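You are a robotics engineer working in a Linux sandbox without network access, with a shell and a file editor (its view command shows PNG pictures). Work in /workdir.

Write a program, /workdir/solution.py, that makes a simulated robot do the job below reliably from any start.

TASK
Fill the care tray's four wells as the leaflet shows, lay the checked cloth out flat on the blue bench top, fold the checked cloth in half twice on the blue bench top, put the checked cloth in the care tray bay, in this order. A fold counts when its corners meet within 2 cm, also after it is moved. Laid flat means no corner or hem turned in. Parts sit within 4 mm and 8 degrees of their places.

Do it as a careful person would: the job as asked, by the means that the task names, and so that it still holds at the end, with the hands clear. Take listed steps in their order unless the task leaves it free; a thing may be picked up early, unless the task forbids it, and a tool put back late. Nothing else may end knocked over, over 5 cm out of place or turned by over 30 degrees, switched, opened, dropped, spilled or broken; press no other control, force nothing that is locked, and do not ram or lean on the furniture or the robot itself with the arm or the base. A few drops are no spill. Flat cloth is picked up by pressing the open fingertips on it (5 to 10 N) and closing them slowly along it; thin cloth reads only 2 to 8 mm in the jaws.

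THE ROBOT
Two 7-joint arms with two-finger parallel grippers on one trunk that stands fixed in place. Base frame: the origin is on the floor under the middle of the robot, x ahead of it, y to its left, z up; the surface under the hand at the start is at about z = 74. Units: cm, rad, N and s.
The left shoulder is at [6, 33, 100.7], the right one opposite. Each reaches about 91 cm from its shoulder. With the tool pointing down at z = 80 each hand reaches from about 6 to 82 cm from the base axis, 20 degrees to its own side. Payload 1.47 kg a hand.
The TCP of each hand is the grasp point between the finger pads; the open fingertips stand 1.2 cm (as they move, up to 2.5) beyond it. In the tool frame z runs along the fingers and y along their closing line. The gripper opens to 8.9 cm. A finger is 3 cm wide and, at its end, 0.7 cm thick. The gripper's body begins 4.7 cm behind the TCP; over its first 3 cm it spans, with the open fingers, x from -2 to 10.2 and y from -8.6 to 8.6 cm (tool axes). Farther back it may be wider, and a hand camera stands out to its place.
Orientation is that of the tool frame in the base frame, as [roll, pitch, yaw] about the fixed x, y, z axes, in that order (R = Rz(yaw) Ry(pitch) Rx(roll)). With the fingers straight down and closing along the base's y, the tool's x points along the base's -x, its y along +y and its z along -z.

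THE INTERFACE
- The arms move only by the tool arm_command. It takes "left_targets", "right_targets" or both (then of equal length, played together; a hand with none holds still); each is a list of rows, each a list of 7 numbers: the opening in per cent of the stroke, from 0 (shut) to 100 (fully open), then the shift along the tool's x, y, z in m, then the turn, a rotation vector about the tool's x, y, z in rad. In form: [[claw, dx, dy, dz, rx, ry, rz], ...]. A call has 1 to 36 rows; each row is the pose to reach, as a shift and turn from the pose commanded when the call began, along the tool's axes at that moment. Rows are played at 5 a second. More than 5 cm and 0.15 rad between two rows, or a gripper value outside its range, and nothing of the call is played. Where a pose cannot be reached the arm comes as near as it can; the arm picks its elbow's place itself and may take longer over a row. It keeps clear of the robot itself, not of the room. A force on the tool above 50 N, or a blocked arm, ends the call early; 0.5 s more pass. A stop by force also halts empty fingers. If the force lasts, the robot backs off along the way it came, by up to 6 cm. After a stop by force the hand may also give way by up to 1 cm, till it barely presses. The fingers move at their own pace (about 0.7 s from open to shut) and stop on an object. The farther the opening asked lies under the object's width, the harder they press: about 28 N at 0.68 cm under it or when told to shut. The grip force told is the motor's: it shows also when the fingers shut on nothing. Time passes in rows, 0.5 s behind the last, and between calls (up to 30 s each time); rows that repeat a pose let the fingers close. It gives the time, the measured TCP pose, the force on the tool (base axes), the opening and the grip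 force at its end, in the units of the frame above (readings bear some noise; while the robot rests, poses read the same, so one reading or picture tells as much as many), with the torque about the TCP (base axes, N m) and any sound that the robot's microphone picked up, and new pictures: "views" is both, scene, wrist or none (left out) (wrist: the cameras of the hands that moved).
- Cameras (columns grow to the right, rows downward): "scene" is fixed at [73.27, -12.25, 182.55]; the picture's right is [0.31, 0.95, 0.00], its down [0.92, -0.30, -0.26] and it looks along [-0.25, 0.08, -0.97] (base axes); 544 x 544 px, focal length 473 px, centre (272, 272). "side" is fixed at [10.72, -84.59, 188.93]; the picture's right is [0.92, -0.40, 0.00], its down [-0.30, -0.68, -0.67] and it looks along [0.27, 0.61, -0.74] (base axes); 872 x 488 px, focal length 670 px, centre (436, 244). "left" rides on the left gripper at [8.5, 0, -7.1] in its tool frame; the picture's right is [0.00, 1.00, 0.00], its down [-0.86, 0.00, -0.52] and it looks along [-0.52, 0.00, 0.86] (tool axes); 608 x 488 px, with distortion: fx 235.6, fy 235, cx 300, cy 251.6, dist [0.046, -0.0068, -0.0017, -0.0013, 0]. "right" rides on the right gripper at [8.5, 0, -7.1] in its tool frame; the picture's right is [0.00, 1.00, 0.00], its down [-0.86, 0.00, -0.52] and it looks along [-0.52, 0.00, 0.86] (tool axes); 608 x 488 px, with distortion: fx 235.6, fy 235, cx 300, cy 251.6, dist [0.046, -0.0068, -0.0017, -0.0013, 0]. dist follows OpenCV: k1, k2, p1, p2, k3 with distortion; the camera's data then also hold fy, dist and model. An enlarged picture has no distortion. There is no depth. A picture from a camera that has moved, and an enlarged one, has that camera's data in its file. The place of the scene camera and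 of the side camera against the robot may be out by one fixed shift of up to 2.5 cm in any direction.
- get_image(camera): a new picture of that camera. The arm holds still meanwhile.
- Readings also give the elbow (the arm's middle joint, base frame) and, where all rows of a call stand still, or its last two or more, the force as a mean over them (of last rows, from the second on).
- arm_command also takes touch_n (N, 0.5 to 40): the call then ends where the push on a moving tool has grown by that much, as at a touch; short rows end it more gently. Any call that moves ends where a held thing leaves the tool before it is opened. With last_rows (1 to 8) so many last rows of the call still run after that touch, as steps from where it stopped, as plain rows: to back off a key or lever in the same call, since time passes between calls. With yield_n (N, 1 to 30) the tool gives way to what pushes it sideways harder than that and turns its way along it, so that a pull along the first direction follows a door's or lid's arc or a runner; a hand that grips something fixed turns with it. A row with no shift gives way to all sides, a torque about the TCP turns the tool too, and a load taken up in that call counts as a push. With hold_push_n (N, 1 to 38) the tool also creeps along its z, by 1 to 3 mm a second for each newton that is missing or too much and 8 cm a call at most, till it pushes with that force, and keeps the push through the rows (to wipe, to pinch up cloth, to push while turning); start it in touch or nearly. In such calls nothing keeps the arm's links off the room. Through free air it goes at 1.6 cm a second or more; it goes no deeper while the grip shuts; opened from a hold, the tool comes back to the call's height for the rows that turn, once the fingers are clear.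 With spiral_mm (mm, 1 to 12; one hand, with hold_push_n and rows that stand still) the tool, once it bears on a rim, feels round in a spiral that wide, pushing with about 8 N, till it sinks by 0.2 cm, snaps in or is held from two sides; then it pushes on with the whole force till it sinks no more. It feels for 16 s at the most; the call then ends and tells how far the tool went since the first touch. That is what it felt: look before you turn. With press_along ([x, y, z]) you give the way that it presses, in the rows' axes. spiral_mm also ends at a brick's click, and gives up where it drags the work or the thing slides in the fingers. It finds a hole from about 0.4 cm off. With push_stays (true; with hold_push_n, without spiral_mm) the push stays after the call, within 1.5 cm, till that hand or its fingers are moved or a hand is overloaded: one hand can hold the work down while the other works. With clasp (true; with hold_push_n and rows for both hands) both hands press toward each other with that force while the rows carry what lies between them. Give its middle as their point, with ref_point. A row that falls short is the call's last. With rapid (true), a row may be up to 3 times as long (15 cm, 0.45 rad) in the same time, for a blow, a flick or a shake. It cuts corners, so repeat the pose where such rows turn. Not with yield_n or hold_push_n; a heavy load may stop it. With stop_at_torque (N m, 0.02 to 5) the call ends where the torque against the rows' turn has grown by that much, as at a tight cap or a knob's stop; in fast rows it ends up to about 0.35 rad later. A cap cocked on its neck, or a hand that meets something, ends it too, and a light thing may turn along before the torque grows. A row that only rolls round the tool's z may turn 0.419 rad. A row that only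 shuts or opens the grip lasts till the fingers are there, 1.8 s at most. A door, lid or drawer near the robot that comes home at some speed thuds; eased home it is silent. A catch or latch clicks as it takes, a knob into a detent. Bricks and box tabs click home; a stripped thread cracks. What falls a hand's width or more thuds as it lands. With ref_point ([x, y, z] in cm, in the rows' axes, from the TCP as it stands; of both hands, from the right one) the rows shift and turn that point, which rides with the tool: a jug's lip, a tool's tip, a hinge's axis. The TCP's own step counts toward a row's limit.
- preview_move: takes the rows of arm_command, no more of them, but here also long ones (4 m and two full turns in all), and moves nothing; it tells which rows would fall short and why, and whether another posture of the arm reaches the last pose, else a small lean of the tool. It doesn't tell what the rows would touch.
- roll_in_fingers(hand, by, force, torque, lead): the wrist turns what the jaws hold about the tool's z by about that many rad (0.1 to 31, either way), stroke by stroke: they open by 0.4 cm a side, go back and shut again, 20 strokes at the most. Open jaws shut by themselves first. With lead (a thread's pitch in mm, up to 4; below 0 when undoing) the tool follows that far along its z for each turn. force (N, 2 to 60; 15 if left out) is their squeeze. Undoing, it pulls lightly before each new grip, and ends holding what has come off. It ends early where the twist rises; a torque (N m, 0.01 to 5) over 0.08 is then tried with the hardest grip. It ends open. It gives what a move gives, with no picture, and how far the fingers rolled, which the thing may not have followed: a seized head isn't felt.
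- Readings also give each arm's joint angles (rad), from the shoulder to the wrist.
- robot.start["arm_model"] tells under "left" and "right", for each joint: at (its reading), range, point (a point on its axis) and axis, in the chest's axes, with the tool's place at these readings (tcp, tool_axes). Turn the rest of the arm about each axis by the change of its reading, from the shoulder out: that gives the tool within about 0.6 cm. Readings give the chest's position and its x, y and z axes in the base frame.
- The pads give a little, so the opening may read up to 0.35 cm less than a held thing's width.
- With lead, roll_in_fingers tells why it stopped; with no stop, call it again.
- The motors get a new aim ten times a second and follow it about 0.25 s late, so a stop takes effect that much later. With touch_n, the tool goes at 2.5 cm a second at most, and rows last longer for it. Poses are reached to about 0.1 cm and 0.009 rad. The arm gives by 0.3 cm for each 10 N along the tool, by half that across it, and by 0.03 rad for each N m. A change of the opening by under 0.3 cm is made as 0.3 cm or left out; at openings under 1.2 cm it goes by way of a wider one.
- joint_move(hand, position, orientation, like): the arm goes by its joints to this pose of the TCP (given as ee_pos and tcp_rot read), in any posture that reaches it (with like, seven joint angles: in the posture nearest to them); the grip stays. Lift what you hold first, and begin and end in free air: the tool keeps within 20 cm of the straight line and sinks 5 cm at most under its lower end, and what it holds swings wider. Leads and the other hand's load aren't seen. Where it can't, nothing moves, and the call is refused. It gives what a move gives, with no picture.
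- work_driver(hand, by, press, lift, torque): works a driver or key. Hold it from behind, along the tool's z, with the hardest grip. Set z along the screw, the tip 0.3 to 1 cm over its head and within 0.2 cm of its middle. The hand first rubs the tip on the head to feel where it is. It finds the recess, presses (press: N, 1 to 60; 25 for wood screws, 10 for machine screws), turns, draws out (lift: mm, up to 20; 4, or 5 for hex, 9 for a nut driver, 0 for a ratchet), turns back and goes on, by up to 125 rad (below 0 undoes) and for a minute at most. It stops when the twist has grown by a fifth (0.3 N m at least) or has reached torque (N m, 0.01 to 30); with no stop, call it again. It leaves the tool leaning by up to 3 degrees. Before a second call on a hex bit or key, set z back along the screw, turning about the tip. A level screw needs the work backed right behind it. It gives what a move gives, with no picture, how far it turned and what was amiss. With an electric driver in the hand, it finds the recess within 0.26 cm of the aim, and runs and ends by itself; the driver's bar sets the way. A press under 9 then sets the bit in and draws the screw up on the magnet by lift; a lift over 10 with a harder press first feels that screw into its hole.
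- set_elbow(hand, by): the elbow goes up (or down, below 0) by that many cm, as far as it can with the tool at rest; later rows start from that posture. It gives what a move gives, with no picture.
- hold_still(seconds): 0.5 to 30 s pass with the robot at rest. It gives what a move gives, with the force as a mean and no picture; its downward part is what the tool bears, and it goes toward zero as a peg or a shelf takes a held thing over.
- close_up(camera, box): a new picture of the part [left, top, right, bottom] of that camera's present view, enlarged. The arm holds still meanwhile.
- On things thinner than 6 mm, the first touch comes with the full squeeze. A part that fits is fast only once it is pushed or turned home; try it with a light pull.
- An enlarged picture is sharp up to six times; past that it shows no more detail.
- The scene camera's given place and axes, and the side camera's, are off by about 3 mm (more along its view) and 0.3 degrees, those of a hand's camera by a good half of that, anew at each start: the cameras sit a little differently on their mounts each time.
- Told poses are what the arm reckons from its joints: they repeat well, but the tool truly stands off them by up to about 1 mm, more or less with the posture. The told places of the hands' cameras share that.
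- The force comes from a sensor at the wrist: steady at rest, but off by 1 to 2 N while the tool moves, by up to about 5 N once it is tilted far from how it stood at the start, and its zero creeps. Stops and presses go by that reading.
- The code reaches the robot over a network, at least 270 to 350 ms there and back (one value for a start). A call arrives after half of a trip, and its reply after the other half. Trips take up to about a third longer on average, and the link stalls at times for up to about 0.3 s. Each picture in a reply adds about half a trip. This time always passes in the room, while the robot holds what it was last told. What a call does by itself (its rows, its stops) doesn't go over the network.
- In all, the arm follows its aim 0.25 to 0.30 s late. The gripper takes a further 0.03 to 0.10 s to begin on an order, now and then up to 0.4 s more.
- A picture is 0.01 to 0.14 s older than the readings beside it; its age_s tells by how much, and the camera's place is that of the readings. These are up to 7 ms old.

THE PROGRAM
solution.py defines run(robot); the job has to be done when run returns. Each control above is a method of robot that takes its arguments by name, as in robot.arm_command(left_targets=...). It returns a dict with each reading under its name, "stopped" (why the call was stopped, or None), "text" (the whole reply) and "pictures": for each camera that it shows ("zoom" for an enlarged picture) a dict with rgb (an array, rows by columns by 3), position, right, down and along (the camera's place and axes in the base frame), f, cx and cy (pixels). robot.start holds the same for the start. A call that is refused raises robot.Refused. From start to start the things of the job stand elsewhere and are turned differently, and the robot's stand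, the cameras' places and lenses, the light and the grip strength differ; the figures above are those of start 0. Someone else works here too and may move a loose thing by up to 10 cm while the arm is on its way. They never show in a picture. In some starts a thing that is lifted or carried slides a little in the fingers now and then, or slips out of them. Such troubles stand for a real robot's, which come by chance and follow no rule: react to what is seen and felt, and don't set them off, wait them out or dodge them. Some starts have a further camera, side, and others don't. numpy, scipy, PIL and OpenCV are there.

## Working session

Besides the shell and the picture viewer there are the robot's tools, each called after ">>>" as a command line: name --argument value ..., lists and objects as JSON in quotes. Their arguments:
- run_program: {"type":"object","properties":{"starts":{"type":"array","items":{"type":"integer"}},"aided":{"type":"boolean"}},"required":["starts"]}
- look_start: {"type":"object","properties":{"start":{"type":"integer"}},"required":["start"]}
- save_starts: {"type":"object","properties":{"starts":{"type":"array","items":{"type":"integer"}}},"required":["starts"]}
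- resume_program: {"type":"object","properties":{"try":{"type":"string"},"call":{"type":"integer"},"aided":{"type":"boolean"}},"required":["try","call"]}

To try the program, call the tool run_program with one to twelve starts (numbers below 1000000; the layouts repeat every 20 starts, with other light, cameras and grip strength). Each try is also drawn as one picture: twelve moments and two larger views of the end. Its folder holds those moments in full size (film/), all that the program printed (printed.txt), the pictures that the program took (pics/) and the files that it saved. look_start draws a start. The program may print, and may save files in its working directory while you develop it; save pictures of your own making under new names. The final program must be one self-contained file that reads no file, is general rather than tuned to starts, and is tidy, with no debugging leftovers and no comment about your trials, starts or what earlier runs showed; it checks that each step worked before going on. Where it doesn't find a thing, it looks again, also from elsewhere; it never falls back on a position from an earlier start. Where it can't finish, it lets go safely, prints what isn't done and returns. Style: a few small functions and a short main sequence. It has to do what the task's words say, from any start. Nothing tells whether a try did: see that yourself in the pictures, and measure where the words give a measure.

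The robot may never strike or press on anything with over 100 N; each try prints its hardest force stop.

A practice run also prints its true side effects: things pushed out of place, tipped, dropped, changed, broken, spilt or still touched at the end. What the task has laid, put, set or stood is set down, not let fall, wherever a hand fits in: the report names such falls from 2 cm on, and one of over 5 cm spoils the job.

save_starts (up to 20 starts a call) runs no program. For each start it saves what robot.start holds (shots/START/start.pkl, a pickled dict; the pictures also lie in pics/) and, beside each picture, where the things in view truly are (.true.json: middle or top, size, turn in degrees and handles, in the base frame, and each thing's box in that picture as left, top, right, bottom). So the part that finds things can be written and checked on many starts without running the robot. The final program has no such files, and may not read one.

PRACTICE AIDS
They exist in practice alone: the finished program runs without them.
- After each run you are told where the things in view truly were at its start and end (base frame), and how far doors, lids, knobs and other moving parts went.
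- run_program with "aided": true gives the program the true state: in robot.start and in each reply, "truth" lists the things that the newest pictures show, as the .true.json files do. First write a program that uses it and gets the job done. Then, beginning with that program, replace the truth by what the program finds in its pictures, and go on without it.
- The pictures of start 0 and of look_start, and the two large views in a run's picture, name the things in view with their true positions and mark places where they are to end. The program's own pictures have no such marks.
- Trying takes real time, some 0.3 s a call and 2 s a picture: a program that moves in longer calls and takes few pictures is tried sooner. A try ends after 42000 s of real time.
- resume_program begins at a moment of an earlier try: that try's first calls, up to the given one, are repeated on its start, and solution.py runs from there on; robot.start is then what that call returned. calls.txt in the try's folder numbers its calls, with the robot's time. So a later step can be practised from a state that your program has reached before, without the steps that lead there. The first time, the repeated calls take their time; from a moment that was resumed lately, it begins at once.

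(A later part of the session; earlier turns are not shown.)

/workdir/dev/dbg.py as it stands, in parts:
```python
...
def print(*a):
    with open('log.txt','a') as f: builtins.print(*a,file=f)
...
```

```bash
cd /workdir; sed -n 196,275p runs/126_start214/log.txt | cut -c1-260; cat dev/dbg.py | head -120
```

```text
    right [71.5, -9.4, 32.0, 90.3, 0.0, 15.0, 5.5] F [0.3, 0.4, -0.1] open 0.28 ff 6.4 q [0.3, 0.6, 0.0, 1.0, -0.0, 1.3, -1.2]
    left [71.5, 20.4, 32.1, 90.1, 0.0, 11.1, -2.2] F [-0.1, -0.6, -0.5] open 0.28 ff 5.3 q [-0.0, 0.6, 0.3, 1.0, -0.2, 1.4, 1.8]
FLIP 180
LOOK call 430 t 1066.5 area 90.3 true 0.9 [[62.1, 22.3, 74.1], [59.3, -8.6, 75.5], [35.2, -11.0, 74.4], [35.4, 22.3, 74.6]] sides [33.3 30.2 33.6 29.9] gaps [0.4 2.2 0.2 0. ] mism 26.7 42.8 blunt [-0.7  2.3 -0.9 -1. ] even 0.42
   wipe left [67.1, 20.9, 0.1, 89.6, 0.0, -0.1, -0.2] F [-1.6, -1.5, 3.8] open 0.0 ff 22.8 q [-0.2, 0.8, 0.5, 1.5, -0.5, 0.9, 2.0]
   wipe right [66.8, -10.2, 0.2, -90.0, 0.0, 0.0, -0.0] F [-0.7, 2.0, 3.4] open 0.0 ff 23.1 q [0.4, 0.8, -0.1, 1.4, 0.1, 0.9, 1.9]
WIPE 6
LOOK call 441 t 1095.5 area 91.9 true 0.92 [[68.0, 22.4, 74.1], [66.7, -10.4, 76.0], [40.8, -11.0, 74.4], [41.0, 22.5, 74.6]] sides [33.5 30.4 33.7 30.2] gaps [0.3 0.7 0.2 0.1] mism 27.0 43.1 blunt [-0.7 -0.2 -1.  -1. ] even 0.42
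   wipe left [37.2, 21.1, 0.2, 89.5, 0.0, 0.2, -0.5] F [0.3, -1.4, 2.6] open 0.0 ff 22.1 q [-1.0, 0.0, 1.4, 2.7, -0.0, 0.4, 1.9]
   wipe right [36.8, -10.0, 0.2, -90.6, 0.0, 0.2, -0.3] F [1.1, 1.5, 3.6] open 0.0 ff 21.6 q [0.3, 0.1, 0.3, 2.6, -0.1, 0.4, 2.3]
WIPE 2
LOOK call 452 t 1122.5 area 91.6 true 0.92 [[66.2, 22.2, 74.1], [64.9, -10.4, 76.0], [38.9, -11.0, 74.4], [39.1, 22.6, 74.7]] sides [33.7 30.3 33.6 30.1] gaps [0.3 0.8 0.2 0.1] mism 27.1 43.0 blunt [-0.8 -0.1 -1.  -1. ] even 0.42
   preview every row is in reach
  plan merit 5.4 [50.  4.] 0 {'right': [[63.0, -10.0, -87.0], [26.0, -11.0, -90.0], [63.0, -11.0, -90.0]], 'left': [[63.0, 20.0, 88.0], [26.0, 19.0, 90.0], [63.0, 19.0, 90.0]]}
   pinch right [62.8, -9.7, 0.2, -87.0, 0.0, 0.2, 0.2] F [1.1, 1.0, 3.0] open 0.24 ff 28.0 q [0.5, 0.7, -0.1, 1.6, 0.1, 0.8, 1.8]
   pinch left [63.2, 20.3, 0.2, 87.7, 0.0, 0.5, -0.0] F [0.3, -0.8, 1.3] open 0.24 ff 27.8 q [-0.2, 0.7, 0.5, 1.7, -0.4, 0.8, 2.0]
   hang t 1153.2 corners [[26.6, 20.8, 104.4], [26.9, -11.3, 105.8], [23.5, -11.6, 77.4], [25.0, 20.9, 77.3]] open 0.09 top 107.5
    right [26.0, -10.9, 32.0, -89.9, 0.0, -0.1, 0.4] F [0.1, 0.3, 0.0] open 0.24 ff 28.0 q [0.7, -0.6, 0.1, 2.3, 0.1, 1.5, 2.3]
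    left [26.0, 18.8, 32.0, 90.1, 0.0, 0.2, -0.2] F [-0.2, -0.2, -0.7] open 0.24 ff 28.1 q [-0.2, -0.9, 0.4, 2.3, 0.3, 1.7, 1.7]
HEM 0
LOOK call 469 t 1174.3 area 97.2 true 0.96 [[66.6, 21.2, 74.1], [66.2, -11.6, 75.3], [34.8, -12.5, 74.3], [34.5, 21.0, 74.1]] sides [31.9 33.3 32.2 33.9] gaps [0.1 0.4 0.7 0.4] mism 32.1 46.3 blunt [-1.  -0.6 -0.  -0.5] even 0.40
   wipe left [30.3, 19.3, 0.1, 90.1, 0.0, 0.4, -0.1] F [1.6, -1.3, 5.0] open 0.0 ff 21.9 q [-0.5, -0.3, 1.2, 2.9, 0.7, 0.5, 1.6]
   wipe right [30.2, -11.5, 0.1, -89.8, 0.0, 0.4, 0.3] F [1.3, 1.7, 4.6] open 0.0 ff 21.0 q [0.3, -0.0, 0.4, 2.8, 0.0, 0.4, 2.3]
WIPE 6
LOOK call 480 t 1199.9 area 101.6 true 1.0 [[62.5, 21.1, 74.1], [61.3, -11.4, 75.5], [29.0, -12.8, 74.3], [28.8, 21.0, 74.1]] sides [33.6 33.5 33.5 33.7] gaps [0.1 0.2 1.1 0.3] mism 33.7 47.7 blunt [-1.1 -0.8  0.4 -0.8] even 0.44
   wipe left [63.6, 19.7, 0.1, 89.8, 0.0, -0.1, -0.2] F [0.2, -3.0, 3.0] open 0.0 ff 22.4 q [-0.2, 0.7, 0.5, 1.7, -0.5, 0.8, 2.1]
   wipe right [63.5, -11.4, 0.2, -89.8, 0.0, -0.1, 0.2] F [-1.0, 2.9, 3.9] open 0.0 ff 20.3 q [0.4, 0.7, -0.1, 1.6, 0.1, 0.8, 1.9]
WIPE 2
LOOK call 491 t 1225.6 area 102.0 true 1.0 [[65.0, 20.3, 74.1], [63.7, -12.7, 75.8], [31.2, -13.3, 74.3], [31.3, 20.4, 74.1]] sides [33.5 33.5 34.  33.6] gaps [0.2 0.6 0.3 0.2] mism 33.7 47.7 blunt [-0.9 -0.2 -0.8 -0.9] even 0.44
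LOOK call 493 t 1228.0 area 102.1 true 1.0 [[65.0, 20.3, 74.1], [63.7, -12.7, 75.8], [31.2, -13.3, 74.3], [31.3, 20.4, 74.1]] sides [33.5 33.6 33.9 33.6] gaps [0.3 0.6 0.3 0.2] mism 33.7 47.7 blunt [-0.7 -0.3 -0.8 -0.9] even 0.44
TIPS [0.0, 1.1, 0.0, -0.0] [0.1, 1.8, 0.3, 0.1]
UNCURL
LOOK call 502 t 1252.6 area 101.3 true 1.0 [[66.0, 19.0, 74.1], [65.0, -13.7, 75.7], [32.4, -14.3, 74.4], [32.3, 19.3, 74.1]] sides [33.4 33.7 33.7 33.4] gaps [0.2 0.7 0.3 0.2] mism 33.6 47.3 blunt [-0.9 -0.3 -0.7 -1. ] even 0.43
LOOK call 504 t 1255.0 area 101.7 true 1.0 [[66.0, 19.0, 74.1], [65.0, -13.7, 75.7], [32.4, -14.3, 74.4], [32.3, 19.3, 74.1]] sides [33.5 33.4 33.8 33.7] gaps [0.2 0.2 0.7 0.3] mism 33.6 47.3 blunt [-1.  -0.8 -0.2 -0.8] even 0.43
TIPS [0.2, 0.9, 0.0, -0.0] [0.1, 1.7, 0.4, 0.1]
UNCURL
LOOK call 513 t 1279.8 area 101.3 true 1.0 [[66.0, 19.0, 74.1], [64.9, -13.4, 75.8], [32.4, -14.4, 74.4], [32.3, 19.3, 74.1]] sides [33.4 33.8 33.6 33.3] gaps [0.2 0.9 0.2 0.1] mism 33.7 47.4 blunt [-0.9  0.1 -0.8 -1.1] even 0.43
   pinch right [63.1, -11.4, 0.2, 134.9, 0.0, 0.3, -0.1] F [0.3, 0.5, 2.6] open 0.0 ff 22.6 q [0.5, 0.7, -0.2, 1.6, 0.2, 0.8, -2.1]
   pinch right [62.7, -10.8, 0.1, 150.0, 0.0, 0.1, 0.1] F [0.9, 0.0, 4.7] open 0.0 ff 22.2 q [0.5, 0.7, -0.2, 1.6, 0.1, 0.8, -2.3]
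   pinch right [63.5, -11.5, 0.3, 115.2, 0.0, 0.3, 0.4] F [1.1, 0.3, 5.2] open 0.56 ff 3.1 q [0.5, 0.7, -0.2, 1.6, 0.2, 0.8, -1.8]
MEND 0.9
LOOK call 541 t 1346.6 area 97.0 true 0.96 [[68.8, 15.9, 74.1], [65.6, -14.4, 76.0], [35.2, -16.6, 74.4], [35.1, 17.2, 74.1]] sides [33.8 31.3 32.1 34.2] gaps [0.5 0.6 0.7 0.3] mism 33.7 46.7 blunt [-0.6 -0.2 -0.4 -0.9] even 0.31
   wipe left [32.6, 15.7, 0.1, 89.7, 0.0, 0.3, -0.2] F [1.7, -2.4, 4.4] open 0.0 ff 22.8 q [-0.8, -0.3, 1.5, 2.8, 0.6, 0.5, 1.7]
   wipe right [32.4, -15.4, 0.1, -90.1, 0.0, 0.2, 0.3] F [1.1, 1.6, 3.6] open 0.0 ff 20.9 q [0.2, -0.0, 0.4, 2.8, 0.1, 0.4, 2.1]
WIPE 4
LOOK call 552 t 1372.0 area 101.2 true 1.0 [[65.0, 17.0, 74.1], [63.5, -15.0, 76.0], [31.4, -16.7, 74.3], [31.1, 17.1, 74.1]] sides [33.8 33.6 33.4 33.3] gaps [0.3 0.3 0.8 0.3] mism 33.8 47.6 blunt [-0.8 -0.8  0.1 -0.8] even 0.42
   wipe left [66.0, 15.6, 0.1, 89.4, 0.0, 0.1, -0.2] F [-0.2, -1.3, 2.7] open 0.0 ff 22.6 q [-0.1, 0.8, 0.5, 1.5, -0.5, 0.9, 2.1]
   wipe right [65.6, -15.1, 0.2, -90.6, 0.0, -0.1, 0.3] F [-1.0, 0.9, 4.0] open 0.0 ff 22.0 q [0.3, 0.8, -0.1, 1.5, 0.1, 0.8, 1.8]
WIPE 2
LOOK call 563 t 1397.3 area 102.0 true 1.0 [[66.9, 17.3, 74.1], [65.8, -15.7, 75.9], [33.2, -16.4, 74.4], [33.1, 17.3, 74.1]] sides [33.5 33.6 33.9 33.6] gaps [0.2 0.5 0.3 0.2] mism 33.7 47.7 blunt [-0.9 -0.4 -0.9 -1. ] even 0.43
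   preview every row is in reach
  plan merit 1.2 [48.  4.] 240 {'right': [[50.0, -15.0, 270.0], [68.0, 10.0, 330.0], [57.0, -9.0, 330.0]], 'left': [[50.0, 15.0, 270.0], [43.0, 24.0, 330.0], [32.0, 5.0, 330.0]]}
   preview every row is in reach
  plan merit 1.2 [48.  4.] 240 {'right': [[50.0, -15.0, 270.0], [68.0, 10.0, 330.0], [57.0, -9.0, 330.0]], 'left': [[50.0, 15.0, 270.0], [43.0, 24.0, 330.0], [32.0, 5.0, 330.0]]}
   pinch right [50.1, -14.5, 0.2, -90.1, 0.0, 0.4, 0.2] F [1.0, 0.7, 2.9] open 0.24 ff 28.2 q [0.3, 0.4, 0.1, 2.2, -0.1, 0.6, 2.0]
   pinch left [50.4, 15.1, 0.2, -90.4, 0.0, 0.3, -0.1] F [0.8, -0.9, 1.8] open 0.24 ff 28.2 q [0.1, 0.4, 0.3, 2.2, -0.2, 0.6, -1.1]
   hang t 1426.8 corners [[41.1, 26.3, 75.8], [70.3, 11.1, 76.9], [69.1, 7.3, 76.2], [40.4, 24.2, 75.8]] open 0.1 top 92.7
    right [68.3, 9.6, 17.0, -29.8, 0.0, 13.4, 9.0] F [-0.1, 0.0, 0.1] open 0.24 ff 27.9 q [0.5, 0.9, 0.3, 1.0, -0.2, 1.1, 1.2]
    left [42.6, 24.4, 17.0, -29.9, 0.0, 0.1, 0.1] F [0.1, -0.3, -1.1] open 0.24 ff 27.7 q [-0.1, -0.3, 0.3, 2.4, 0.1, 1.0, -0.4]
FOLD1 240
  FOLDED ahead/side/z [[-8.2, -17.1, 0.2], [-6.9, 15.8, 2.1], [-7.8, 17.0, 0.1], [-8.0, -16.9, 0.1]]
LOOK call 582 t 1445.5 area 51.8 true 0.52 [[37.3, 19.7, 74.2], [65.1, 2.1, 76.1], [66.6, 2.3, 74.1], [37.4, 19.4, 74.1]] sides [17.1 33.9 16.7 34.1] gaps [0.5 0.  0.7 0.3] mism 1.5 34.1 blunt [-0.5 -1.1 -0.2 -0.8] even 0.43
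   preview every row is in reach
  plan merit 1.2 [48.  4.] 195 {'right': [[44.0, -2.0, 239.0], [64.0, 1.0, 285.0], [42.0, -5.0, 285.0]], 'left': [[51.0, 8.0, 59.0], [61.0, 14.0, 105.0], [39.0, 8.0, 105.0]]}
   pinch right [44.5, -1.9, 0.2, -120.4, 0.0, 0.0, 0.2] F [0.9, 0.0, 3.0] open 0.4 ff 27.4 q [0.3, 0.4, 0.4, 2.1, -0.3, 0.6, 3.0]
   doubled right [44.4, -2.0, 7.5, -120.3, 0.0, -0.1, -0.4] F [0.4, -0.4, 0.5] open 0.4 ff 27.9 q [0.3, 0.3, 0.4, 2.1, -0.2, 0.8, 2.9]
   doubled left [50.6, 8.5, 1.2, 59.5, 0.0, -10.2, -17.4] F [0.1, -0.2, -0.2] open 0.72 ff 6.6 q [-0.3, 0.6, 0.7, 2.0, -0.1, 0.7, 1.4]
   hang t 1486.0 corners [[59.9, 16.2, 76.9], [63.4, 16.4, 78.4], [60.6, 16.0, 76.3], [60.5, 16.2, 76.5]] open 0.07 top 93.2
    right [64.2, 1.3, 16.9, -74.9, 0.0, 14.3, 4.0] F [0.1, -0.3, 0.7] open 0.4 ff 27.7 q [0.2, 0.6, 0.4, 1.5, -0.4, 0.9, 2.1]
    left [60.7, 14.4, 15.8, 105.1, 0.0, 14.4, 4.0] F [0.0, -0.5, -0.9] open 0.68 ff 6.2 q [-0.1, 0.3, 0.5, 1.9, -0.4, 0.8, 2.5]
FOLD2 195
  FOLDED ahead/side/z [[-4.3, -9.1, 0.1], [-3.7, -8.6, 2.5], [-5.0, -9.7, 0.2], [-5.0, -9.0, 0.1]]
LOOK call 603 t 1507.2 area 27.0 true 0.27 [[49.8, 13.9, 74.1], [49.3, 13.3, 76.5], [50.3, 14.7, 74.2], [50.5, 14.0, 74.1]] sides [17.4 16.9 17.3 17.5] gaps [0.4 0.2 1.  0.4] mism 0.8 1.7 blunt [-0.7 -0.9  0.2 -0.6] even 0.43
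FLAW 0.37
LOOK call 605 t 1510.3 area 27.2 true 0.27 [[49.8, 13.9, 74.1], [49.3, 13.3, 76.5], [50.3, 14.7, 74.2], [50.5, 14.0, 74.1]] sides [17.8 16.8 17.5 17.4] gaps [0.5 0.2 0.9 0.4] mism 0.8 1.7 blunt [-0.6 -0.9  0.1 -0.6] even 0.43
Not done: debug cap
TROUBLE debug cap
# ---- debugging helpers (not part of the final program)
import builtins
def print(*a):
    with open('log.txt','a') as f: builtins.print(*a,file=f)
def say(*a):
    print(*a); builtins.print(*a,end='; ')
def err(rig,part,well):
    try:
        t=tr(rig,part.name); print('  TRUE',part.name,np.round(np.array(t['centre'][:2])-well,2),'foot',t['foot_top_z'][0],'tilt',t['tilt'],'t',rig.now['t'])
    except Exception as e: pass
_call=Rig.call
_n=[0]
def _dbg_call(self,control,**a):
    _n[0]+=1; r=_call(self,control,**a)
    if r.get('truth'): self.truth=r['truth']
    if r.get('stopped'): print('   STOP call %d t=%s'%(_n[0],r.get('t')),r['stopped'][:90])
    sh=[k+': '+str(v)[:110] for k,v in r.items() if 'short' in k]
    if sh and control!='preview_move': print('   SHORT',sh)
    return r
Rig.call=_dbg_call
def tr(rig,name='checked cloth'):
    return [t for t in getattr(rig,'truth',None) or rig.robot.start['truth'] if t['name']==name][0]
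def cc(rig,tag=''):
    if 'truth' not in rig.robot.start: return
    c=tr(rig); print('  ',tag,'t',rig.now['t'],'corners',c['own_corners'],'open',c['lies_open'],'top',c['top_z']); return np.array(c['own_corners'])[:,:2]
def info(rig,hs=HANDS,tag=''):
    for h in hs: print('  ',tag,h,np.round(rig.at(h),1).tolist(),'F',rig.now[h+'_force'],'open',rig.opening(h),'ff',rig.now[h+'_finger_force'],'q',np.round(rig.now[h+'_joint angles'],1).tolist())
def fz(rig,hs=HANDS):
    for h in hs: rig.call('close_up',camera=h,box=[200,190,400,340])
def top(rig,h,xy):
    a=bearing(h,xy)
    if not rig.move({h:[spot(np.array(xy)-10.3*heading(a),30.4,a,100,31*heading(a))]}): print('top short')
    return rig.call('close_up',camera=h,box=[130,30,470,310])['pictures']['zoom']
def mism(k):
    d=lambda i,j: length(k[i,:2]-k[j,:2])
    return min((max(d(0,1),d(2,3)),max(d(0,3),d(1,2)))), max(d(i,j) for i in range(4) for j in range(i))
def show(rig,cloth,things):
    import pickle
    try: t=tr(rig); k=np.array(t['own_corners']); op=t['lies_open']
    except Exception: k=np.zeros((4,3)); op=None
    c,g=cloth.oblong(); m=mism(k)
    print('LOOK call',_n[0],'t',rig.now['t'],'area %.1f'%(100*cloth.share),'true',op,k.tolist(),'sides',np.linalg.norm(c-np.roll(c,1,0),axis=1).round(1),'gaps',g.round(1),'mism %.1f %.1f'%m,'blunt',cloth.bluntness().round(1),'even %.2f'%cloth.evenness())
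    builtins.print('%d: %.0f%%'%(_n[0],100*cloth.share)+(' (%.1f)'%(m[1] if m[1]<5 else m[0]) if 0<m[0]<5 else ''),end=' ')
    if len(_looks)>=ROUNDS: raise Trouble('debug cap')
    _looks.append(dict(call=_n[0],true=k,pic=_last[0],centre=cloth.centre,op=op,tray=tuple(things.tray))); pickle.dump(_looks,open('looks.pkl','wb'))
_looks=[]; _last=[None]
_snap=snapshot
def snapshot(*a,**k):
    _last[0]=v=_snap(*a,**k); _last[0]=dict(v.__dict__,rgb=v.rgb.astype('u1')); return v

def folded(rig,plan):
    if 'truth' not in rig.robot.start: return
    k=np.array(tr(rig)['own_corners']); print('  FOLDED ahead/side/z',np.c_[turned(k[:,:2]-plan.middle,-plan.direction),k[:,2]-74].round(1).tolist())
def tips(rig,corners,heights):
    if 'truth' not in rig.robot.start: return
    k=np.array(tr(rig)['own_corners']); o=[np.argmin(np.linalg.norm(corners-q[:2],axis=1)) for q in k]
    say('TIPS',heights[o].round(1).tolist(),(k[:,2]-74).round(1).tolist())
```

```bash
cd /workdir; grep -h -B2 -A3 UNCURL runs/126_start*/log.txt | cut -c1-200 | head -90; for d in runs/108_start* runs/126_start*; do echo $d $(wc -l < $d/calls.txt) $(ls $d/pics | wc -l) $(stat -c %y $d/calls.txt | cut -c1-19) $(stat -c %y $d/solution.py | cut -c1-19); done; nproc
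```

```text
LOOK call 361 t 910.1 area 101.0 true 0.99 [[33.4, 26.2, 74.1], [66.9, 25.0, 74.8], [66.6, -8.2, 74.2], [33.1, -7.6, 74.1]] sides [33.7 33.4 33.2 33.5] gaps [0.1 0.  0.2 0.4] mism 33.5 47.8 blunt [-1.
TIPS [0.2, 0.6, -0.1, 0.0] [0.1, 0.8, 0.2, 0.1]
UNCURL
LOOK call 374 t 942.8 area 100.8 true 0.99 [[33.4, 26.2, 74.1], [66.7, 25.0, 74.6], [66.6, -8.2, 74.2], [33.1, -7.6, 74.1]] sides [33.7 33.4 33.1 33.5] gaps [0.2 0.1 0.1 0.4] mism 33.5 47.8 blunt [-1.
LOOK call 376 t 945.3 area 100.9 true 0.99 [[33.4, 26.2, 74.1], [66.7, 25.0, 74.6], [66.6, -8.2, 74.2], [33.1, -7.6, 74.1]] sides [33.7 33.4 33.1 33.5] gaps [0.1 0.  0.1 0.4] mism 33.5 47.8 blunt [-1.
TIPS [0.0, 0.3, 0.3, -0.1] [0.1, 0.6, 0.2, 0.1]
--
LOOK call 351 t 840.6 area 101.9 true 1.0 [[66.9, 30.6, 74.1], [66.0, -2.9, 74.8], [32.7, -2.5, 74.1], [33.7, 30.9, 75.2]] sides [33.6 33.7 33.5 33.6] gaps [0.4 0.3 0.2 0.3] mism 33.3 47.6 blunt [-0.8
TIPS [-0.1, 0.8, 0.0, 0.9] [0.1, 0.8, 0.1, 1.2]
UNCURL
LOOK call 364 t 874.0 area 102.0 true 1.0 [[66.9, 30.6, 74.1], [66.0, -2.9, 74.8], [32.7, -2.5, 74.1], [33.3, 31.1, 74.8]] sides [33.6 33.6 33.5 33.7] gaps [0.3 0.3 0.2 0.3] mism 33.6 47.6 blunt [-0.8
LOOK call 366 t 876.4 area 101.9 true 1.0 [[66.9, 30.6, 74.1], [66.0, -2.9, 74.8], [32.7, -2.5, 74.1], [33.3, 31.1, 74.8]] sides [33.6 33.7 33.5 33.7] gaps [0.3 0.3 0.2 0.3] mism 33.6 47.6 blunt [-0.8
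TIPS [-0.2, 0.3, 0.0, 0.2] [0.1, 0.8, 0.1, 0.8]
--
LOOK call 493 t 1228.0 area 102.1 true 1.0 [[65.0, 20.3, 74.1], [63.7, -12.7, 75.8], [31.2, -13.3, 74.3], [31.3, 20.4, 74.1]] sides [33.5 33.6 33.9 33.6] gaps [0.3 0.6 0.3 0.2] mism 33.7 47.7 blunt [-
TIPS [0.0, 1.1, 0.0, -0.0] [0.1, 1.8, 0.3, 0.1]
UNCURL
LOOK call 502 t 1252.6 area 101.3 true 1.0 [[66.0, 19.0, 74.1], [65.0, -13.7, 75.7], [32.4, -14.3, 74.4], [32.3, 19.3, 74.1]] sides [33.4 33.7 33.7 33.4] gaps [0.2 0.7 0.3 0.2] mism 33.6 47.3 blunt [-
LOOK call 504 t 1255.0 area 101.7 true 1.0 [[66.0, 19.0, 74.1], [65.0, -13.7, 75.7], [32.4, -14.3, 74.4], [32.3, 19.3, 74.1]] sides [33.5 33.4 33.8 33.7] gaps [0.2 0.2 0.7 0.3] mism 33.6 47.3 blunt [-
TIPS [0.2, 0.9, 0.0, -0.0] [0.1, 1.7, 0.4, 0.1]
UNCURL
LOOK call 513 t 1279.8 area 101.3 true 1.0 [[66.0, 19.0, 74.1], [64.9, -13.4, 75.8], [32.4, -14.4, 74.4], [32.3, 19.3, 74.1]] sides [33.4 33.8 33.6 33.3] gaps [0.2 0.9 0.2 0.1] mism 33.7 47.4 blunt [-
   pinch right [63.1, -11.4, 0.2, 134.9, 0.0, 0.3, -0.1] F [0.3, 0.5, 2.6] open 0.0 ff 22.6 q [0.5, 0.7, -0.2, 1.6, 0.2, 0.8, -2.1]
   pinch right [62.7, -10.8, 0.1, 150.0, 0.0, 0.1, 0.1] F [0.9, 0.0, 4.7] open 0.0 ff 22.2 q [0.5, 0.7, -0.2, 1.6, 0.1, 0.8, -2.3]
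runs/108_start160 1091 256 1970-01-01 00:00:00 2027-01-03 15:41:01
runs/108_start162 262 112 1970-01-01 00:00:00 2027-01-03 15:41:02
runs/108_start168 267 102 1970-01-01 00:00:00 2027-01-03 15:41:02
runs/108_start169 228 86 1970-01-01 00:00:00 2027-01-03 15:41:28
runs/108_start172 566 142 1970-01-01 00:00:00 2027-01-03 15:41:02
runs/108_start173 804 178 1970-01-01 00:00:00 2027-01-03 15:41:25
runs/108_start174 401 120 1970-01-01 00:00:00 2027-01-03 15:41:24
runs/108_start175 287 106 1970-01-01 00:00:00 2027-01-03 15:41:28
runs/108_start176 337 104 1970-01-01 00:00:00 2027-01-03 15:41:27
runs/108_start177 489 152 1970-01-01 00:00:00 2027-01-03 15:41:02
runs/108_start179 278 104 1970-01-01 00:00:00 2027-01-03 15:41:27
runs/108_start198 549 140 1970-01-01 00:00:00 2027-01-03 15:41:00
runs/126_start160 227 90 1970-01-01 00:00:00 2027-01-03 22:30:05
runs/126_start173 388 134 1970-01-01 00:00:00 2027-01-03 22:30:06
runs/126_start201 270 98 1970-01-01 00:00:00 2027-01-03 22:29:51
runs/126_start203 225 88 1970-01-01 00:00:00 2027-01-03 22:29:51
runs/126_start204 268 96 1970-01-01 00:00:00 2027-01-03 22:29:52
runs/126_start205 697 146 1970-01-01 00:00:00 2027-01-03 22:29:52
runs/126_start206 450 126 1970-01-01 00:00:00 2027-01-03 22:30:05
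runs/126_start207 260 90 1970-01-01 00:00:00 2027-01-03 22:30:04
runs/126_start208 268 104 1970-01-01 00:00:00 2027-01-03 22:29:52
runs/126_start210 228 90 1970-01-01 00:00:00 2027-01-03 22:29:51
runs/126_start211 588 134 1970-01-01 00:00:00 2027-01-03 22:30:04
runs/126_start214 607 134 1970-01-01 00:00:00 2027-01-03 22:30:05
2
```

```bash
cd /workdir; for n in 103 104 105 106 107 108 109 110 111 112 113 114 115 116 117 118 119 120 121 122 123 124 125 126; do ds=$(ls -d runs/${n}_* 2>/dev/null); [ -z "$ds" ] && continue; d=$(echo "$ds" | head -1); echo $n n=$(echo "$ds" | wc -l) calls=$(cat runs/${n}_*/calls.txt | wc -l) max=$(for x in $ds; do wc -l < $x/calls.txt; done | sort -n | tail -1) $(stat -c %y $d/solution.py | cut -c1-19); done; sed -n 492,516p runs/126_start214/calls.txt | cut -c1-250
```

```text
103 n=12 calls=3962 max=568 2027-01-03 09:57:58
104 n=12 calls=3712 max=514 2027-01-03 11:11:05
105 n=1 calls=449 max=449 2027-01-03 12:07:34
106 n=1 calls=426 max=426 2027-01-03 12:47:25
107 n=12 calls=4376 max=634 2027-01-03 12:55:42
108 n=12 calls=5559 max=1091 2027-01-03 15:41:01
109 n=1 calls=207 max=207 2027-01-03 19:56:00
110 n=1 calls=212 max=212 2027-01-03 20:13:00
111 n=1 calls=225 max=225 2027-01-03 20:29:18
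112 n=1 calls=401 max=401 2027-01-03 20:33:18
113 n=1 calls=260 max=260 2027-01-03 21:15:21
114 n=1 calls=207 max=207 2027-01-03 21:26:06
115 n=1 calls=378 max=378 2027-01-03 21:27:33
116 n=1 calls=207 max=207 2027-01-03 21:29:38
117 n=1 calls=246 max=246 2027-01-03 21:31:11
118 n=1 calls=417 max=417 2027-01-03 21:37:02
119 n=1 calls=223 max=223 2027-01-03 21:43:40
120 n=1 calls=414 max=414 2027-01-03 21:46:51
121 n=1 calls=222 max=222 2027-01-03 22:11:43
122 n=1 calls=413 max=413 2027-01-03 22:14:19
123 n=1 calls=449 max=449 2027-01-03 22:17:16
124 n=1 calls=418 max=418 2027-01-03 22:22:49
125 n=1 calls=208 max=208 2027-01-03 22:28:13
126 n=12 calls=4476 max=697 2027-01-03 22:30:05
492 1228.0 s joint_move
493 1228.3 s close_up
494 1234.0 s arm_command
495 1242.3 s arm_command
496 1243.9 s arm_command
497 1245.4 s arm_command
498 1247.3 s arm_command
499 1248.7 s arm_command
500 1251.0 s joint_move
501 1252.6 s arm_command
502 1253.0 s close_up
503 1255.0 s joint_move
504 1255.3 s close_up
505 1261.5 s arm_command
506 1269.5 s arm_command
507 1271.2 s arm_command
508 1272.7 s arm_command
509 1274.5 s arm_command
510 1275.9 s arm_command
511 1278.2 s joint_move
512 1279.8 s arm_command
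513 1280.2 s close_up
514 1285.5 s arm_command
515 1287.0 s arm_command
516 1289.3 s arm_command
```

```bash
cd /workdir; for s in 173 205 206 211 214 204; do echo == $s; grep -E "^FOLD|UNDONE|FLAW|doubled|^   pinch|FOLDED" runs/126_start$s/log.txt | awk '/^FOLD1/{p=1} p' | sed -E 's/ F \[[^]]*\]//; s/ q \[.*//' | cut -c1-150 | awk '/^FOLD1/{p=1} p{print} /UNDONE/{p=0}'; done
```

```text
== 173
FOLD1 120
  FOLDED ahead/side/z [[-7.7, -16.8, 0.3], [-7.8, -17.1, 0.1], [-7.9, 16.7, 0.1], [-7.9, 16.6, 0.3]]
   pinch left [53.3, 17.9, 0.2, 120.0, 0.0, 0.5, 0.0] open 0.26 ff 25.4
FOLD2 FAILED 195
  FOLDED ahead/side/z [[-20.3, 8.0, 0.3], [-20.8, 8.2, 0.1], [11.7, 17.0, 0.1], [11.7, 16.8, 0.3]]
   pinch left [52.5, 18.5, 0.4, 121.8, 0.0, 0.5, -0.0] open 0.61 ff 12.5
   doubled left [52.3, 18.6, 7.3, 121.2, 0.0, -0.5, 0.2] open 0.38 ff 7.2
   doubled right [58.7, 8.3, 1.1, -58.5, 0.0, -10.4, 17.2] open 1.22 ff 26.1
   doubled left [52.4, 18.6, 9.0, 121.2, 0.0, -0.1, -0.0] open 0.38 ff 7.6
   doubled right [58.6, 8.3, 1.2, -58.7, 0.0, -10.4, 17.2] open 0.38 ff 28.1
FOLD2 FAILED 195
  FOLDED ahead/side/z [[-14.8, 7.2, 0.3], [-16.1, 7.0, 0.1], [6.1, 14.4, 0.1], [5.8, 14.0, 0.3]]
UNDONE
FOLD1 120
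  FOLDED ahead/side/z [[-7.8, -17.2, 0.3], [-7.9, -16.9, 0.2], [-7.8, 17.0, 0.1], [-8.2, 16.3, 0.3]]
   pinch left [53.3, 17.8, 0.2, 119.9, 0.0, 0.2, 0.6] open 0.38 ff 28.0
   doubled left [53.2, 17.7, 7.3, 120.2, 0.0, -0.4, -0.2] open 0.38 ff 28.1
   doubled right [59.3, 7.4, 1.2, -60.0, 0.0, -10.3, 17.4] open 0.77 ff 3.7
FOLD2 195
  FOLDED ahead/side/z [[-4.0, 10.2, 0.6], [-4.5, 10.0, 0.5], [-4.4, 10.0, 0.3], [-3.1, 10.1, 0.1]]
FLAW 0.30
   pinch right [44.6, 15.9, 0.2, -82.5, 0.0, 4.7, 1.0] open 0.51 ff 27.9
FLAW 0.32
== 205
FOLD1 120
  FOLDED ahead/side/z [[-7.5, -17.3, 0.1], [-7.6, 15.8, 0.1], [-8.0, 16.9, 0.3], [-7.7, -16.3, 0.2]]
   pinch left [53.3, 10.2, 0.2, 120.6, 0.0, 0.1, -0.3] open 0.24 ff 20.2
FOLD2 FAILED 195
  FOLDED ahead/side/z [[-21.3, 1.8, 0.1], [10.6, 11.4, 0.1], [11.4, 11.7, 0.3], [-20.3, 2.1, 0.3]]
   pinch left [53.0, 10.8, 0.3, 121.7, 0.0, 0.0, 0.1] open 0.41 ff 20.9
   doubled left [52.9, 10.8, 7.5, 121.6, 0.0, -0.3, -0.2] open 0.41 ff 21.1
   doubled right [59.4, 0.5, 1.2, -58.3, 0.0, -10.6, 16.7] open 0.43 ff 20.6
FOLD2 195
  FOLDED ahead/side/z [[-5.2, 10.3, 0.6], [-4.9, 9.4, 0.1], [-4.1, 9.9, 0.1], [-3.1, 10.1, 0.7]]
FLAW 1.12
UNDONE
== 206
FOLD1 240
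  FOLDED ahead/side/z [[-8.0, -17.5, 0.2], [-7.6, -16.6, 0.1], [-7.8, 16.7, 0.3], [-8.0, 16.1, 0.4]]
   pinch right [44.5, 3.4, 0.2, -119.6, 0.0, 0.2, 0.2] open 0.29 ff 9.9
FOLD2 FAILED 195
  FOLDED ahead/side/z [[7.8, -16.9, 0.2], [7.3, -16.1, 0.1], [-15.9, 7.3, 0.2], [-15.6, 6.6, 0.4]]
   pinch right [43.9, 2.5, 0.2, -118.5, 0.0, -0.1, -0.2] open 0.29 ff 11.2
FOLD2 FAILED 195
  FOLDED ahead/side/z [[7.9, -16.4, 0.2], [7.4, -15.7, 0.1], [-15.9, 7.1, 0.2], [-15.7, 6.5, 0.4]]
   pinch right [44.0, 2.2, 0.2, -118.0, 0.0, 0.3, 0.4] open 0.29 ff 10.9
FOLD2 FAILED 195
  FOLDED ahead/side/z [[8.0, -16.2, 0.2], [7.3, -15.5, 0.1], [-16.1, 7.0, 0.2], [-15.9, 6.4, 0.4]]
   pinch right [44.1, 2.0, 0.2, -118.0, 0.0, 0.3, 0.1] open 0.29 ff 12.1
FOLD2 FAILED 195
  FOLDED ahead/side/z [[8.8, -15.5, 0.2], [8.3, -15.2, 0.1], [-15.5, 8.0, 0.3], [-15.2, 7.5, 0.4]]
UNDONE
FOLD1 240
  FOLDED ahead/side/z [[-7.8, -17.2, 0.3], [-7.7, -16.7, 0.8], [-7.9, 16.9, 0.4], [-8.0, 16.6, 0.1]]
   pinch right [44.5, 3.1, 0.2, -120.3, 0.0, 0.3, 0.1] open 0.4 ff 26.6
   doubled right [44.2, 2.8, 7.3, -120.3, 0.0, -0.3, -0.1] open 0.4 ff 27.2
   doubled left [50.5, 13.6, 1.2, 60.0, 0.0, -10.0, -17.3] open 0.64 ff 3.7
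FOLD2 195
  FOLDED ahead/side/z [[-4.2, -10.0, 0.1], [-3.0, -10.0, 0.1], [-3.8, -10.8, 0.7], [-4.2, -10.3, 0.2]]
FLAW 0.53
   pinch right [40.2, 7.2, 0.3, -64.9, 0.0, 3.7, 1.7] open 0.51 ff 16.7
FLAW 0.26
== 211
FOLD1 120
  FOLDED ahead/side/z [[-8.1, -16.8, 0.3], [-7.9, 16.7, 1.1], [-7.8, 17.1, 0.1], [-7.9, -16.8, 0.1]]
   pinch left [44.2, 14.7, 0.3, 120.7, 0.0, -0.2, -0.1] open 0.29 ff 4.1
FOLD2 FAILED 195
  FOLDED ahead/side/z [[-17.7, 1.1, 0.4], [14.4, 10.0, 1.1], [14.7, 10.0, 0.1], [-17.5, 1.0, 0.1]]
UNDONE
FOLD1 120
  FOLDED ahead/side/z [[-8.0, -16.9, 0.4], [-8.0, 16.1, 1.0], [-7.9, 16.7, 0.1], [-7.7, -16.7, 0.1]]
   pinch left [44.4, 15.0, 0.2, 121.0, 0.0, 0.0, 0.0] open 0.31 ff 2.2
   doubled left [44.4, 15.0, 7.5, 121.0, 0.0, 0.0, 0.0] open 0.29 ff 2.8
   doubled right [50.5, 4.8, 1.1, -59.0, 0.0, -10.1, 17.5] open 0.0 ff 19.9
   doubled left [44.4, 15.1, 9.0, 121.0, 0.0, 0.0, 0.0] open 0.29 ff 2.9
   doubled right [50.6, 4.8, 1.2, -58.7, 0.0, -10.6, 17.1] open 0.0 ff 18.8
FOLD2 FAILED 195
  FOLDED ahead/side/z [[-15.5, -2.3, 0.4], [14.4, 7.1, 1.1], [15.0, 7.1, 0.1], [-15.0, -2.2, 0.1]]
UNDONE
FOLD1 120
  FOLDED ahead/side/z [[-8.0, -17.1, 0.4], [-8.0, 16.3, 1.0], [-7.9, 16.6, 0.1], [-7.7, -16.9, 0.1]]
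   pinch left [44.4, 14.9, 0.3, 120.9, 0.0, 0.2, 0.5] open 0.39 ff 23.3
   doubled left [44.4, 15.0, 7.5, 121.4, 0.0, -0.0, -0.1] open 0.39 ff 23.4
   doubled right [50.6, 4.7, 1.3, -59.0, 0.0, -10.2, 17.1] open 0.52 ff 16.2
FOLD2 195
  FOLDED ahead/side/z [[-4.6, 9.6, 0.6], [-3.4, 8.9, 0.1], [-5.1, 9.2, 0.1], [-5.0, 9.1, 0.3]]
FLAW 0.45
   pinch right [40.5, 7.2, 0.3, -80.2, 0.0, 3.9, 0.8] open 0.65 ff 8.3
== 214
FOLD1 240
  FOLDED ahead/side/z [[-8.1, -17.2, 0.2], [-7.7, -16.6, 0.1], [-7.6, 17.1, 0.1], [-7.8, 15.9, 0.4]]
   pinch right [44.6, -1.9, 0.2, -121.2, 0.0, 0.0, 0.4] open 0.28 ff 12.4
FOLD2 FAILED 195
  FOLDED ahead/side/z [[6.7, -17.2, 0.2], [6.4, -16.6, 0.1], [-16.9, 7.7, 0.1], [-16.3, 6.8, 0.3]]
   pinch right [44.3, -2.5, 0.2, -121.5, 0.0, 0.0, 0.2] open 0.44 ff 17.0
   doubled right [44.2, -2.7, 7.4, -121.4, 0.0, -0.5, -0.2] open 0.44 ff 16.7
   doubled left [50.5, 7.6, 1.2, 58.4, 0.0, -10.7, -16.8] open 1.16 ff 27.0
   doubled right [44.2, -2.6, 9.0, -121.4, 0.0, 0.2, -0.3] open 0.44 ff 17.4
   doubled left [50.5, 7.6, 1.3, 58.4, 0.0, -10.4, -17.2] open 0.44 ff 25.1
FOLD2 195
  FOLDED ahead/side/z [[-2.4, -9.3, 0.1], [-3.5, -9.1, 0.1], [-3.6, -10.3, 0.1], [-1.5, -10.4, 0.5]]
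UNDONE
FOLD1 240
  FOLDED ahead/side/z [[-8.2, -17.1, 0.2], [-6.9, 15.8, 2.1], [-7.8, 17.0, 0.1], [-8.0, -16.9, 0.1]]
   pinch right [44.5, -1.9, 0.2, -120.4, 0.0, 0.0, 0.2] open 0.4 ff 27.4
   doubled right [44.4, -2.0, 7.5, -120.3, 0.0, -0.1, -0.4] open 0.4 ff 27.9
   doubled left [50.6, 8.5, 1.2, 59.5, 0.0, -10.2, -17.4] open 0.72 ff 6.6
FOLD2 195
  FOLDED ahead/side/z [[-4.3, -9.1, 0.1], [-3.7, -8.6, 2.5], [-5.0, -9.7, 0.2], [-5.0, -9.0, 0.1]]
FLAW 0.37
== 204
FOLD1 120
  FOLDED ahead/side/z [[-8.1, -16.9, 0.3], [-7.9, -16.5, 0.1], [-7.3, 17.1, 0.1], [-7.9, 16.6, 0.3]]
   pinch left [53.7, 17.5, 0.2, 117.9, 0.0, -0.1, -0.0] open 0.4 ff 27.8
   doubled left [53.6, 17.6, 7.4, 118.4, 0.0, -0.0, -0.0] open 0.4 ff 27.9
   doubled right [59.4, 6.9, 1.3, -62.1, 0.0, -9.6, 18.0] open 0.44 ff 28.1
FOLD2 195
  FOLDED ahead/side/z [[-3.4, 10.4, 0.8], [-4.1, 9.7, 0.3], [-4.1, 9.9, 0.2], [-1.7, 10.4, 0.1]]
FLAW 0.32
   pinch right [44.6, 15.9, 0.4, -85.7, 0.0, 4.1, 0.6] open 0.64 ff 16.3
FLAW 0.64
```

```bash
cd /workdir; cat > dev/t_f4.py <<'E'
import glob,re,ast,numpy as np
rows=[]
for f in sorted(glob.glob('runs/*/log.txt')):
    b=f.split('/')[1]
    if int(b[:3])<96: continue
    L=open(f).read().split('\n')
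    for i,l in enumerate(L):
        if l.startswith('FOLD2') and 'FAILED' not in l and 'FOLDED' in L[i+1]:
            k=np.array(ast.literal_eval(L[i+1].split('z ')[1]))
            m=max(np.linalg.norm(a-c) for a in k for c in k); m2=max(np.linalg.norm(a[:2]-c[:2]) for a in k for c in k)
            j=i
            while j>0 and 'plan merit' not in L[j]: j-=1
            seg=L[j:i]
            rd=[(x.split()[0],re.search(r'open (\S+) ff (\S+)',x).groups()) for x in seg if ' ff ' in x]
            prev=[x for x in L[:j] if x.startswith('FOLD')]
            retry=bool(prev) and prev[-1].startswith('FOLD2')
            fl=[x for x in L[i:i+6] if x.startswith('FLAW')]
            und=any(x.startswith('UNDONE') for x in L[i:i+8])
            rows.append((float(rd[-1][1][0]),b,round(m,1),round(m2,1),retry,und,[f'{o}/{q}' for n,(o,q) in rd],fl[:1]))
for r in sorted(rows): print(*r)
E
python3 dev/t_f4.py | cut -c1-200
```

```text
0.36 096_start109 4.0 4.0 False False ['0.4/27.3', '0.4/27.8', '0.36/27.8', '0.4/27.9', '0.36/27.8'] []
0.4 096_start109 5.7 5.7 False True ['0.4/26.6', '0.4/27.3', '0.4/28.3', '0.4/26.5', '0.4/27.6'] []
0.4 096_start118 5.1 5.1 False True ['0.4/22.2', '0.4/21.9', '0.4/23.5', '0.36/22.1', '0.4/23.6'] []
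0.42 118_start158 5.0 5.0 False False ['0.53/2.8', '0.53/3.0', '0.42/27.4', '0.53/3.3', '0.42/27.8'] []
0.43 096_start110 1.4 1.4 False False ['0.4/28.4', '0.4/27.2', '0.47/27.5', '0.4/27.7', '0.43/28.5'] []
0.43 096_start113 2.0 1.6 False False ['0.36/25.1', '0.36/24.7', '0.43/24.8', '0.36/24.8', '0.43/24.7'] []
0.43 103_start121 1.4 1.3 False False ['0.4/27.7', '0.4/27.6', '0.43/27.6', '0.36/27.8', '0.43/28.3'] []
0.43 107_start154 1.4 1.4 False False ['0.41/27.3', '0.41/27.7', '0.49/27.9', '0.41/28.0', '0.43/28.3'] ['FLAW 0.12']
0.43 126_start205 2.1 2.1 True True ['0.41/20.9', '0.41/21.1', '0.43/20.6', '0.41/21.0', '0.43/21.1'] ['FLAW 1.12']
0.44 096_start116 2.0 1.9 False False ['0.44/17.4', '0.44/17.2', '0.44/27.5', '0.41/17.0', '0.44/28.1'] []
0.44 096_start118 5.2 5.2 False True ['0.47/14.8', '0.47/15.3', '0.44/7.7', '0.44/14.8', '0.44/8.1'] []
0.44 103_start122 1.4 1.3 False False ['0.4/28.3', '0.4/27.9', '0.44/28.1', '0.4/27.6', '0.44/27.7'] []
0.44 103_start123 2.4 2.1 False False ['0.39/27.7', '0.39/28.0', '0.44/27.3', '0.39/27.4', '0.44/26.8'] []
0.44 107_start156 1.8 1.8 False False ['0.4/27.5', '0.4/27.4', '0.44/26.9', '0.4/27.1', '0.44/26.5'] ['FLAW 0.36']
0.44 126_start204 2.5 2.5 False False ['0.4/27.8', '0.4/27.9', '0.44/28.1', '0.4/27.1', '0.44/28.0'] ['FLAW 0.32']
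0.44 126_start208 1.4 1.1 False False ['0.4/28.3', '0.4/27.9', '0.44/26.6', '0.4/28.0', '0.44/26.5'] ['FLAW 0.36']
0.44 126_start214 2.4 2.4 True True ['0.44/17.0', '0.44/16.7', '1.16/27.0', '0.44/17.4', '0.44/25.1', '0.44/16.9', '0.44/24.4'] []
0.45 096_start108 1.9 1.9 False False ['0.39/25.3', '0.39/25.3', '0.45/23.3', '0.39/24.7', '0.45/23.2'] []
0.45 117_start162 1.5 1.5 False False ['0.45/21.7', '0.45/21.8', '0.65/2.7', '0.45/21.4', '0.45/22.1'] []
0.45 123_start149 1.8 1.4 False False ['0.45/17.1', '0.45/17.0', '0.59/3.4', '0.39/16.7', '0.45/27.9'] []
0.46 107_start158 1.8 1.8 False True ['0.42/27.8', '0.42/27.7', '0.46/28.1', '0.42/27.0', '0.46/27.4'] ['FLAW 0.81']
0.47 113_start162 2.7 2.7 True False ['0.6/13.9', '0.4/22.9', '0.47/21.9', '0.35/22.2', '0.47/22.2'] []
0.47 126_start160 1.2 1.0 False False ['0.4/28.0', '0.4/27.8', '0.47/27.4', '0.4/27.7', '0.47/28.1'] ['FLAW 0.20']
0.48 096_start111 1.6 1.5 False False ['0.41/27.9', '0.41/28.0', '0.51/27.7', '0.41/28.0', '0.48/27.8'] []
0.48 103_start114 1.6 1.5 False False ['0.41/26.0', '0.41/26.1', '0.48/25.7', '0.41/26.1', '0.48/26.3'] []
0.48 103_start119 1.4 1.0 False False ['0.4/24.8', '0.4/25.3', '0.48/24.6', '0.4/25.5', '0.48/25.3'] []
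0.48 107_start125 1.2 1.2 False False ['0.39/27.5', '0.39/27.6', '0.53/25.3', '0.39/28.0', '0.48/25.3'] ['FLAW 0.13']
0.48 107_start125 4.7 4.7 False True ['0.37/27.7', '0.37/27.6', '0.48/5.5', '0.37/27.7', '0.48/5.2'] []
0.48 107_start128 1.3 1.3 False True ['0.41/28.2', '0.41/28.0', '0.52/28.1', '0.41/28.3', '0.48/27.4'] ['FLAW 1.07']
0.48 107_start130 1.7 1.7 False False ['0.48/17.9', '0.44/17.3', '0.48/22.7', '0.44/17.4', '0.48/22.3'] ['FLAW 0.29']
0.48 107_start152 1.6 1.5 False False ['0.44/21.9', '0.44/22.0', '0.53/21.7', '0.44/21.7', '0.48/21.8'] ['FLAW 0.37']
0.48 126_start201 1.4 1.2 False False ['0.36/28.1', '0.36/27.7', '0.6/2.7', '0.36/28.0', '0.48/28.1'] ['FLAW 0.16']
0.49 103_start138 2.6 2.6 False False ['0.41/28.3', '0.41/28.1', '0.64/9.4', '0.41/27.6', '0.49/27.8'] []
0.52 096_start106 1.2 1.2 False False ['0.41/27.5', '0.41/28.1', '0.52/5.8', '0.41/27.7', '0.52/5.4'] []
0.52 126_start211 1.7 1.7 False False ['0.39/23.3', '0.39/23.4', '0.52/16.2', '0.39/23.9', '0.52/16.1'] ['FLAW 0.45']
0.53 096_start105 1.4 1.3 False False ['0.43/21.4', '0.43/21.6', '0.53/21.4', '0.43/20.5', '0.53/22.0'] []
0.53 106_start149 3.4 2.2 False False ['0.45/17.6', '0.45/17.0', '0.53/19.6', '0.45/17.9', '0.53/18.8'] []
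0.53 107_start157 1.4 0.9 True False ['0.36/27.9', '0.36/28.0', '0.77/3.6', '0.36/27.8', '0.53/28.6'] ['FLAW 0.47']
0.55 103_start138 1.9 1.7 False True ['0.41/28.7', '0.41/27.8', '0.61/4.6', '0.41/27.5', '0.55/2.9'] []
0.55 107_start159 1.6 1.6 False False ['0.4/27.9', '0.4/27.8', '0.55/3.3', '0.4/27.5', '0.55/3.5'] ['FLAW 0.29']
0.56 107_start153 1.5 1.2 False False ['0.38/28.4', '0.38/28.0', '0.59/19.1', '0.38/28.1', '0.56/18.7'] ['FLAW 0.32']
0.57 096_start107 0.8 0.8 False False ['0.6/18.5', '0.57/19.3', '0.57/23.9', '0.57/19.4', '0.57/23.3'] []
0.59 103_start120 1.6 0.8 False False ['0.4/28.2', '0.4/28.1', '0.82/2.8', '0.4/27.3', '0.59/26.1'] []
0.59 107_start152 1.4 1.3 False True ['0.41/21.6', '0.41/22.2', '0.65/3.1', '0.41/21.7', '0.59/2.1'] ['FLAW 0.98']
0.59 126_start203 1.3 1.3 False False ['0.45/17.7', '0.45/17.2', '0.63/6.5', '0.45/17.6', '0.59/6.2'] ['FLAW 0.30']
0.61 096_start112 0.9 0.8 False False ['0.46/26.2', '0.46/26.4', '0.61/20.4', '0.46/26.4', '0.61/19.7'] []
0.61 126_start206 1.3 1.2 False False ['0.4/26.6', '0.4/27.2', '0.64/3.7', '0.4/27.0', '0.61/2.4'] ['FLAW 0.53']
0.64 107_start128 1.3 1.3 False True ['0.41/27.6', '0.41/27.7', '0.71/5.5', '0.41/27.4', '0.64/3.3'] ['FLAW 0.72']
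0.64 126_start207 1.5 1.3 False False ['0.68/4.2', '0.64/4.3', '0.72/16.4', '0.64/3.6', '0.64/15.7'] ['FLAW 0.49']
0.65 103_start115 0.9 0.8 False False ['0.43/27.9', '0.43/27.7', '0.68/8.3', '0.43/28.1', '0.65/7.1'] []
0.66 103_start124 1.0 1.0 False False ['0.47/20.9', '0.47/21.0', '0.66/4.8', '0.47/20.5', '0.66/4.2'] []
0.68 107_start178 1.7 1.6 False False ['0.45/24.1', '0.45/24.0', '0.72/21.8', '0.4/23.6', '0.68/21.1'] ['FLAW 0.13']
0.68 126_start214 2.9 1.7 False False ['0.4/27.4', '0.4/27.9', '0.72/6.6', '0.4/27.7', '0.68/6.2'] ['FLAW 0.37']
0.7 126_start173 1.5 1.4 False False ['0.38/28.0', '0.38/28.1', '0.77/3.7', '0.38/27.5', '0.7/3.3'] ['FLAW 0.30']
0.73 126_start210 1.2 1.2 False False ['0.59/3.7', '0.59/3.6', '0.77/5.2', '0.59/3.2', '0.73/3.9'] ['FLAW 0.13']
0.76 107_start155 1.3 1.3 False False ['0.4/27.5', '0.4/28.2', '0.8/10.1', '0.4/28.1', '0.76/9.3'] ['FLAW 0.10']
0.81 103_start117 1.0 1.0 False False ['0.39/28.0', '0.39/28.1', '0.84/10.4', '0.39/27.9', '0.81/10.4'] []
0.81 105_start149 2.9 1.9 False False ['0.45/17.6', '0.45/17.4', '0.81/10.8', '0.45/16.8', '0.81/10.3'] []
0.88 096_start116 3.1 3.0 False True ['0.24/22.0', '0.24/21.9', '0.88/23.2', '0.24/21.3', '0.88/23.4'] []
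```

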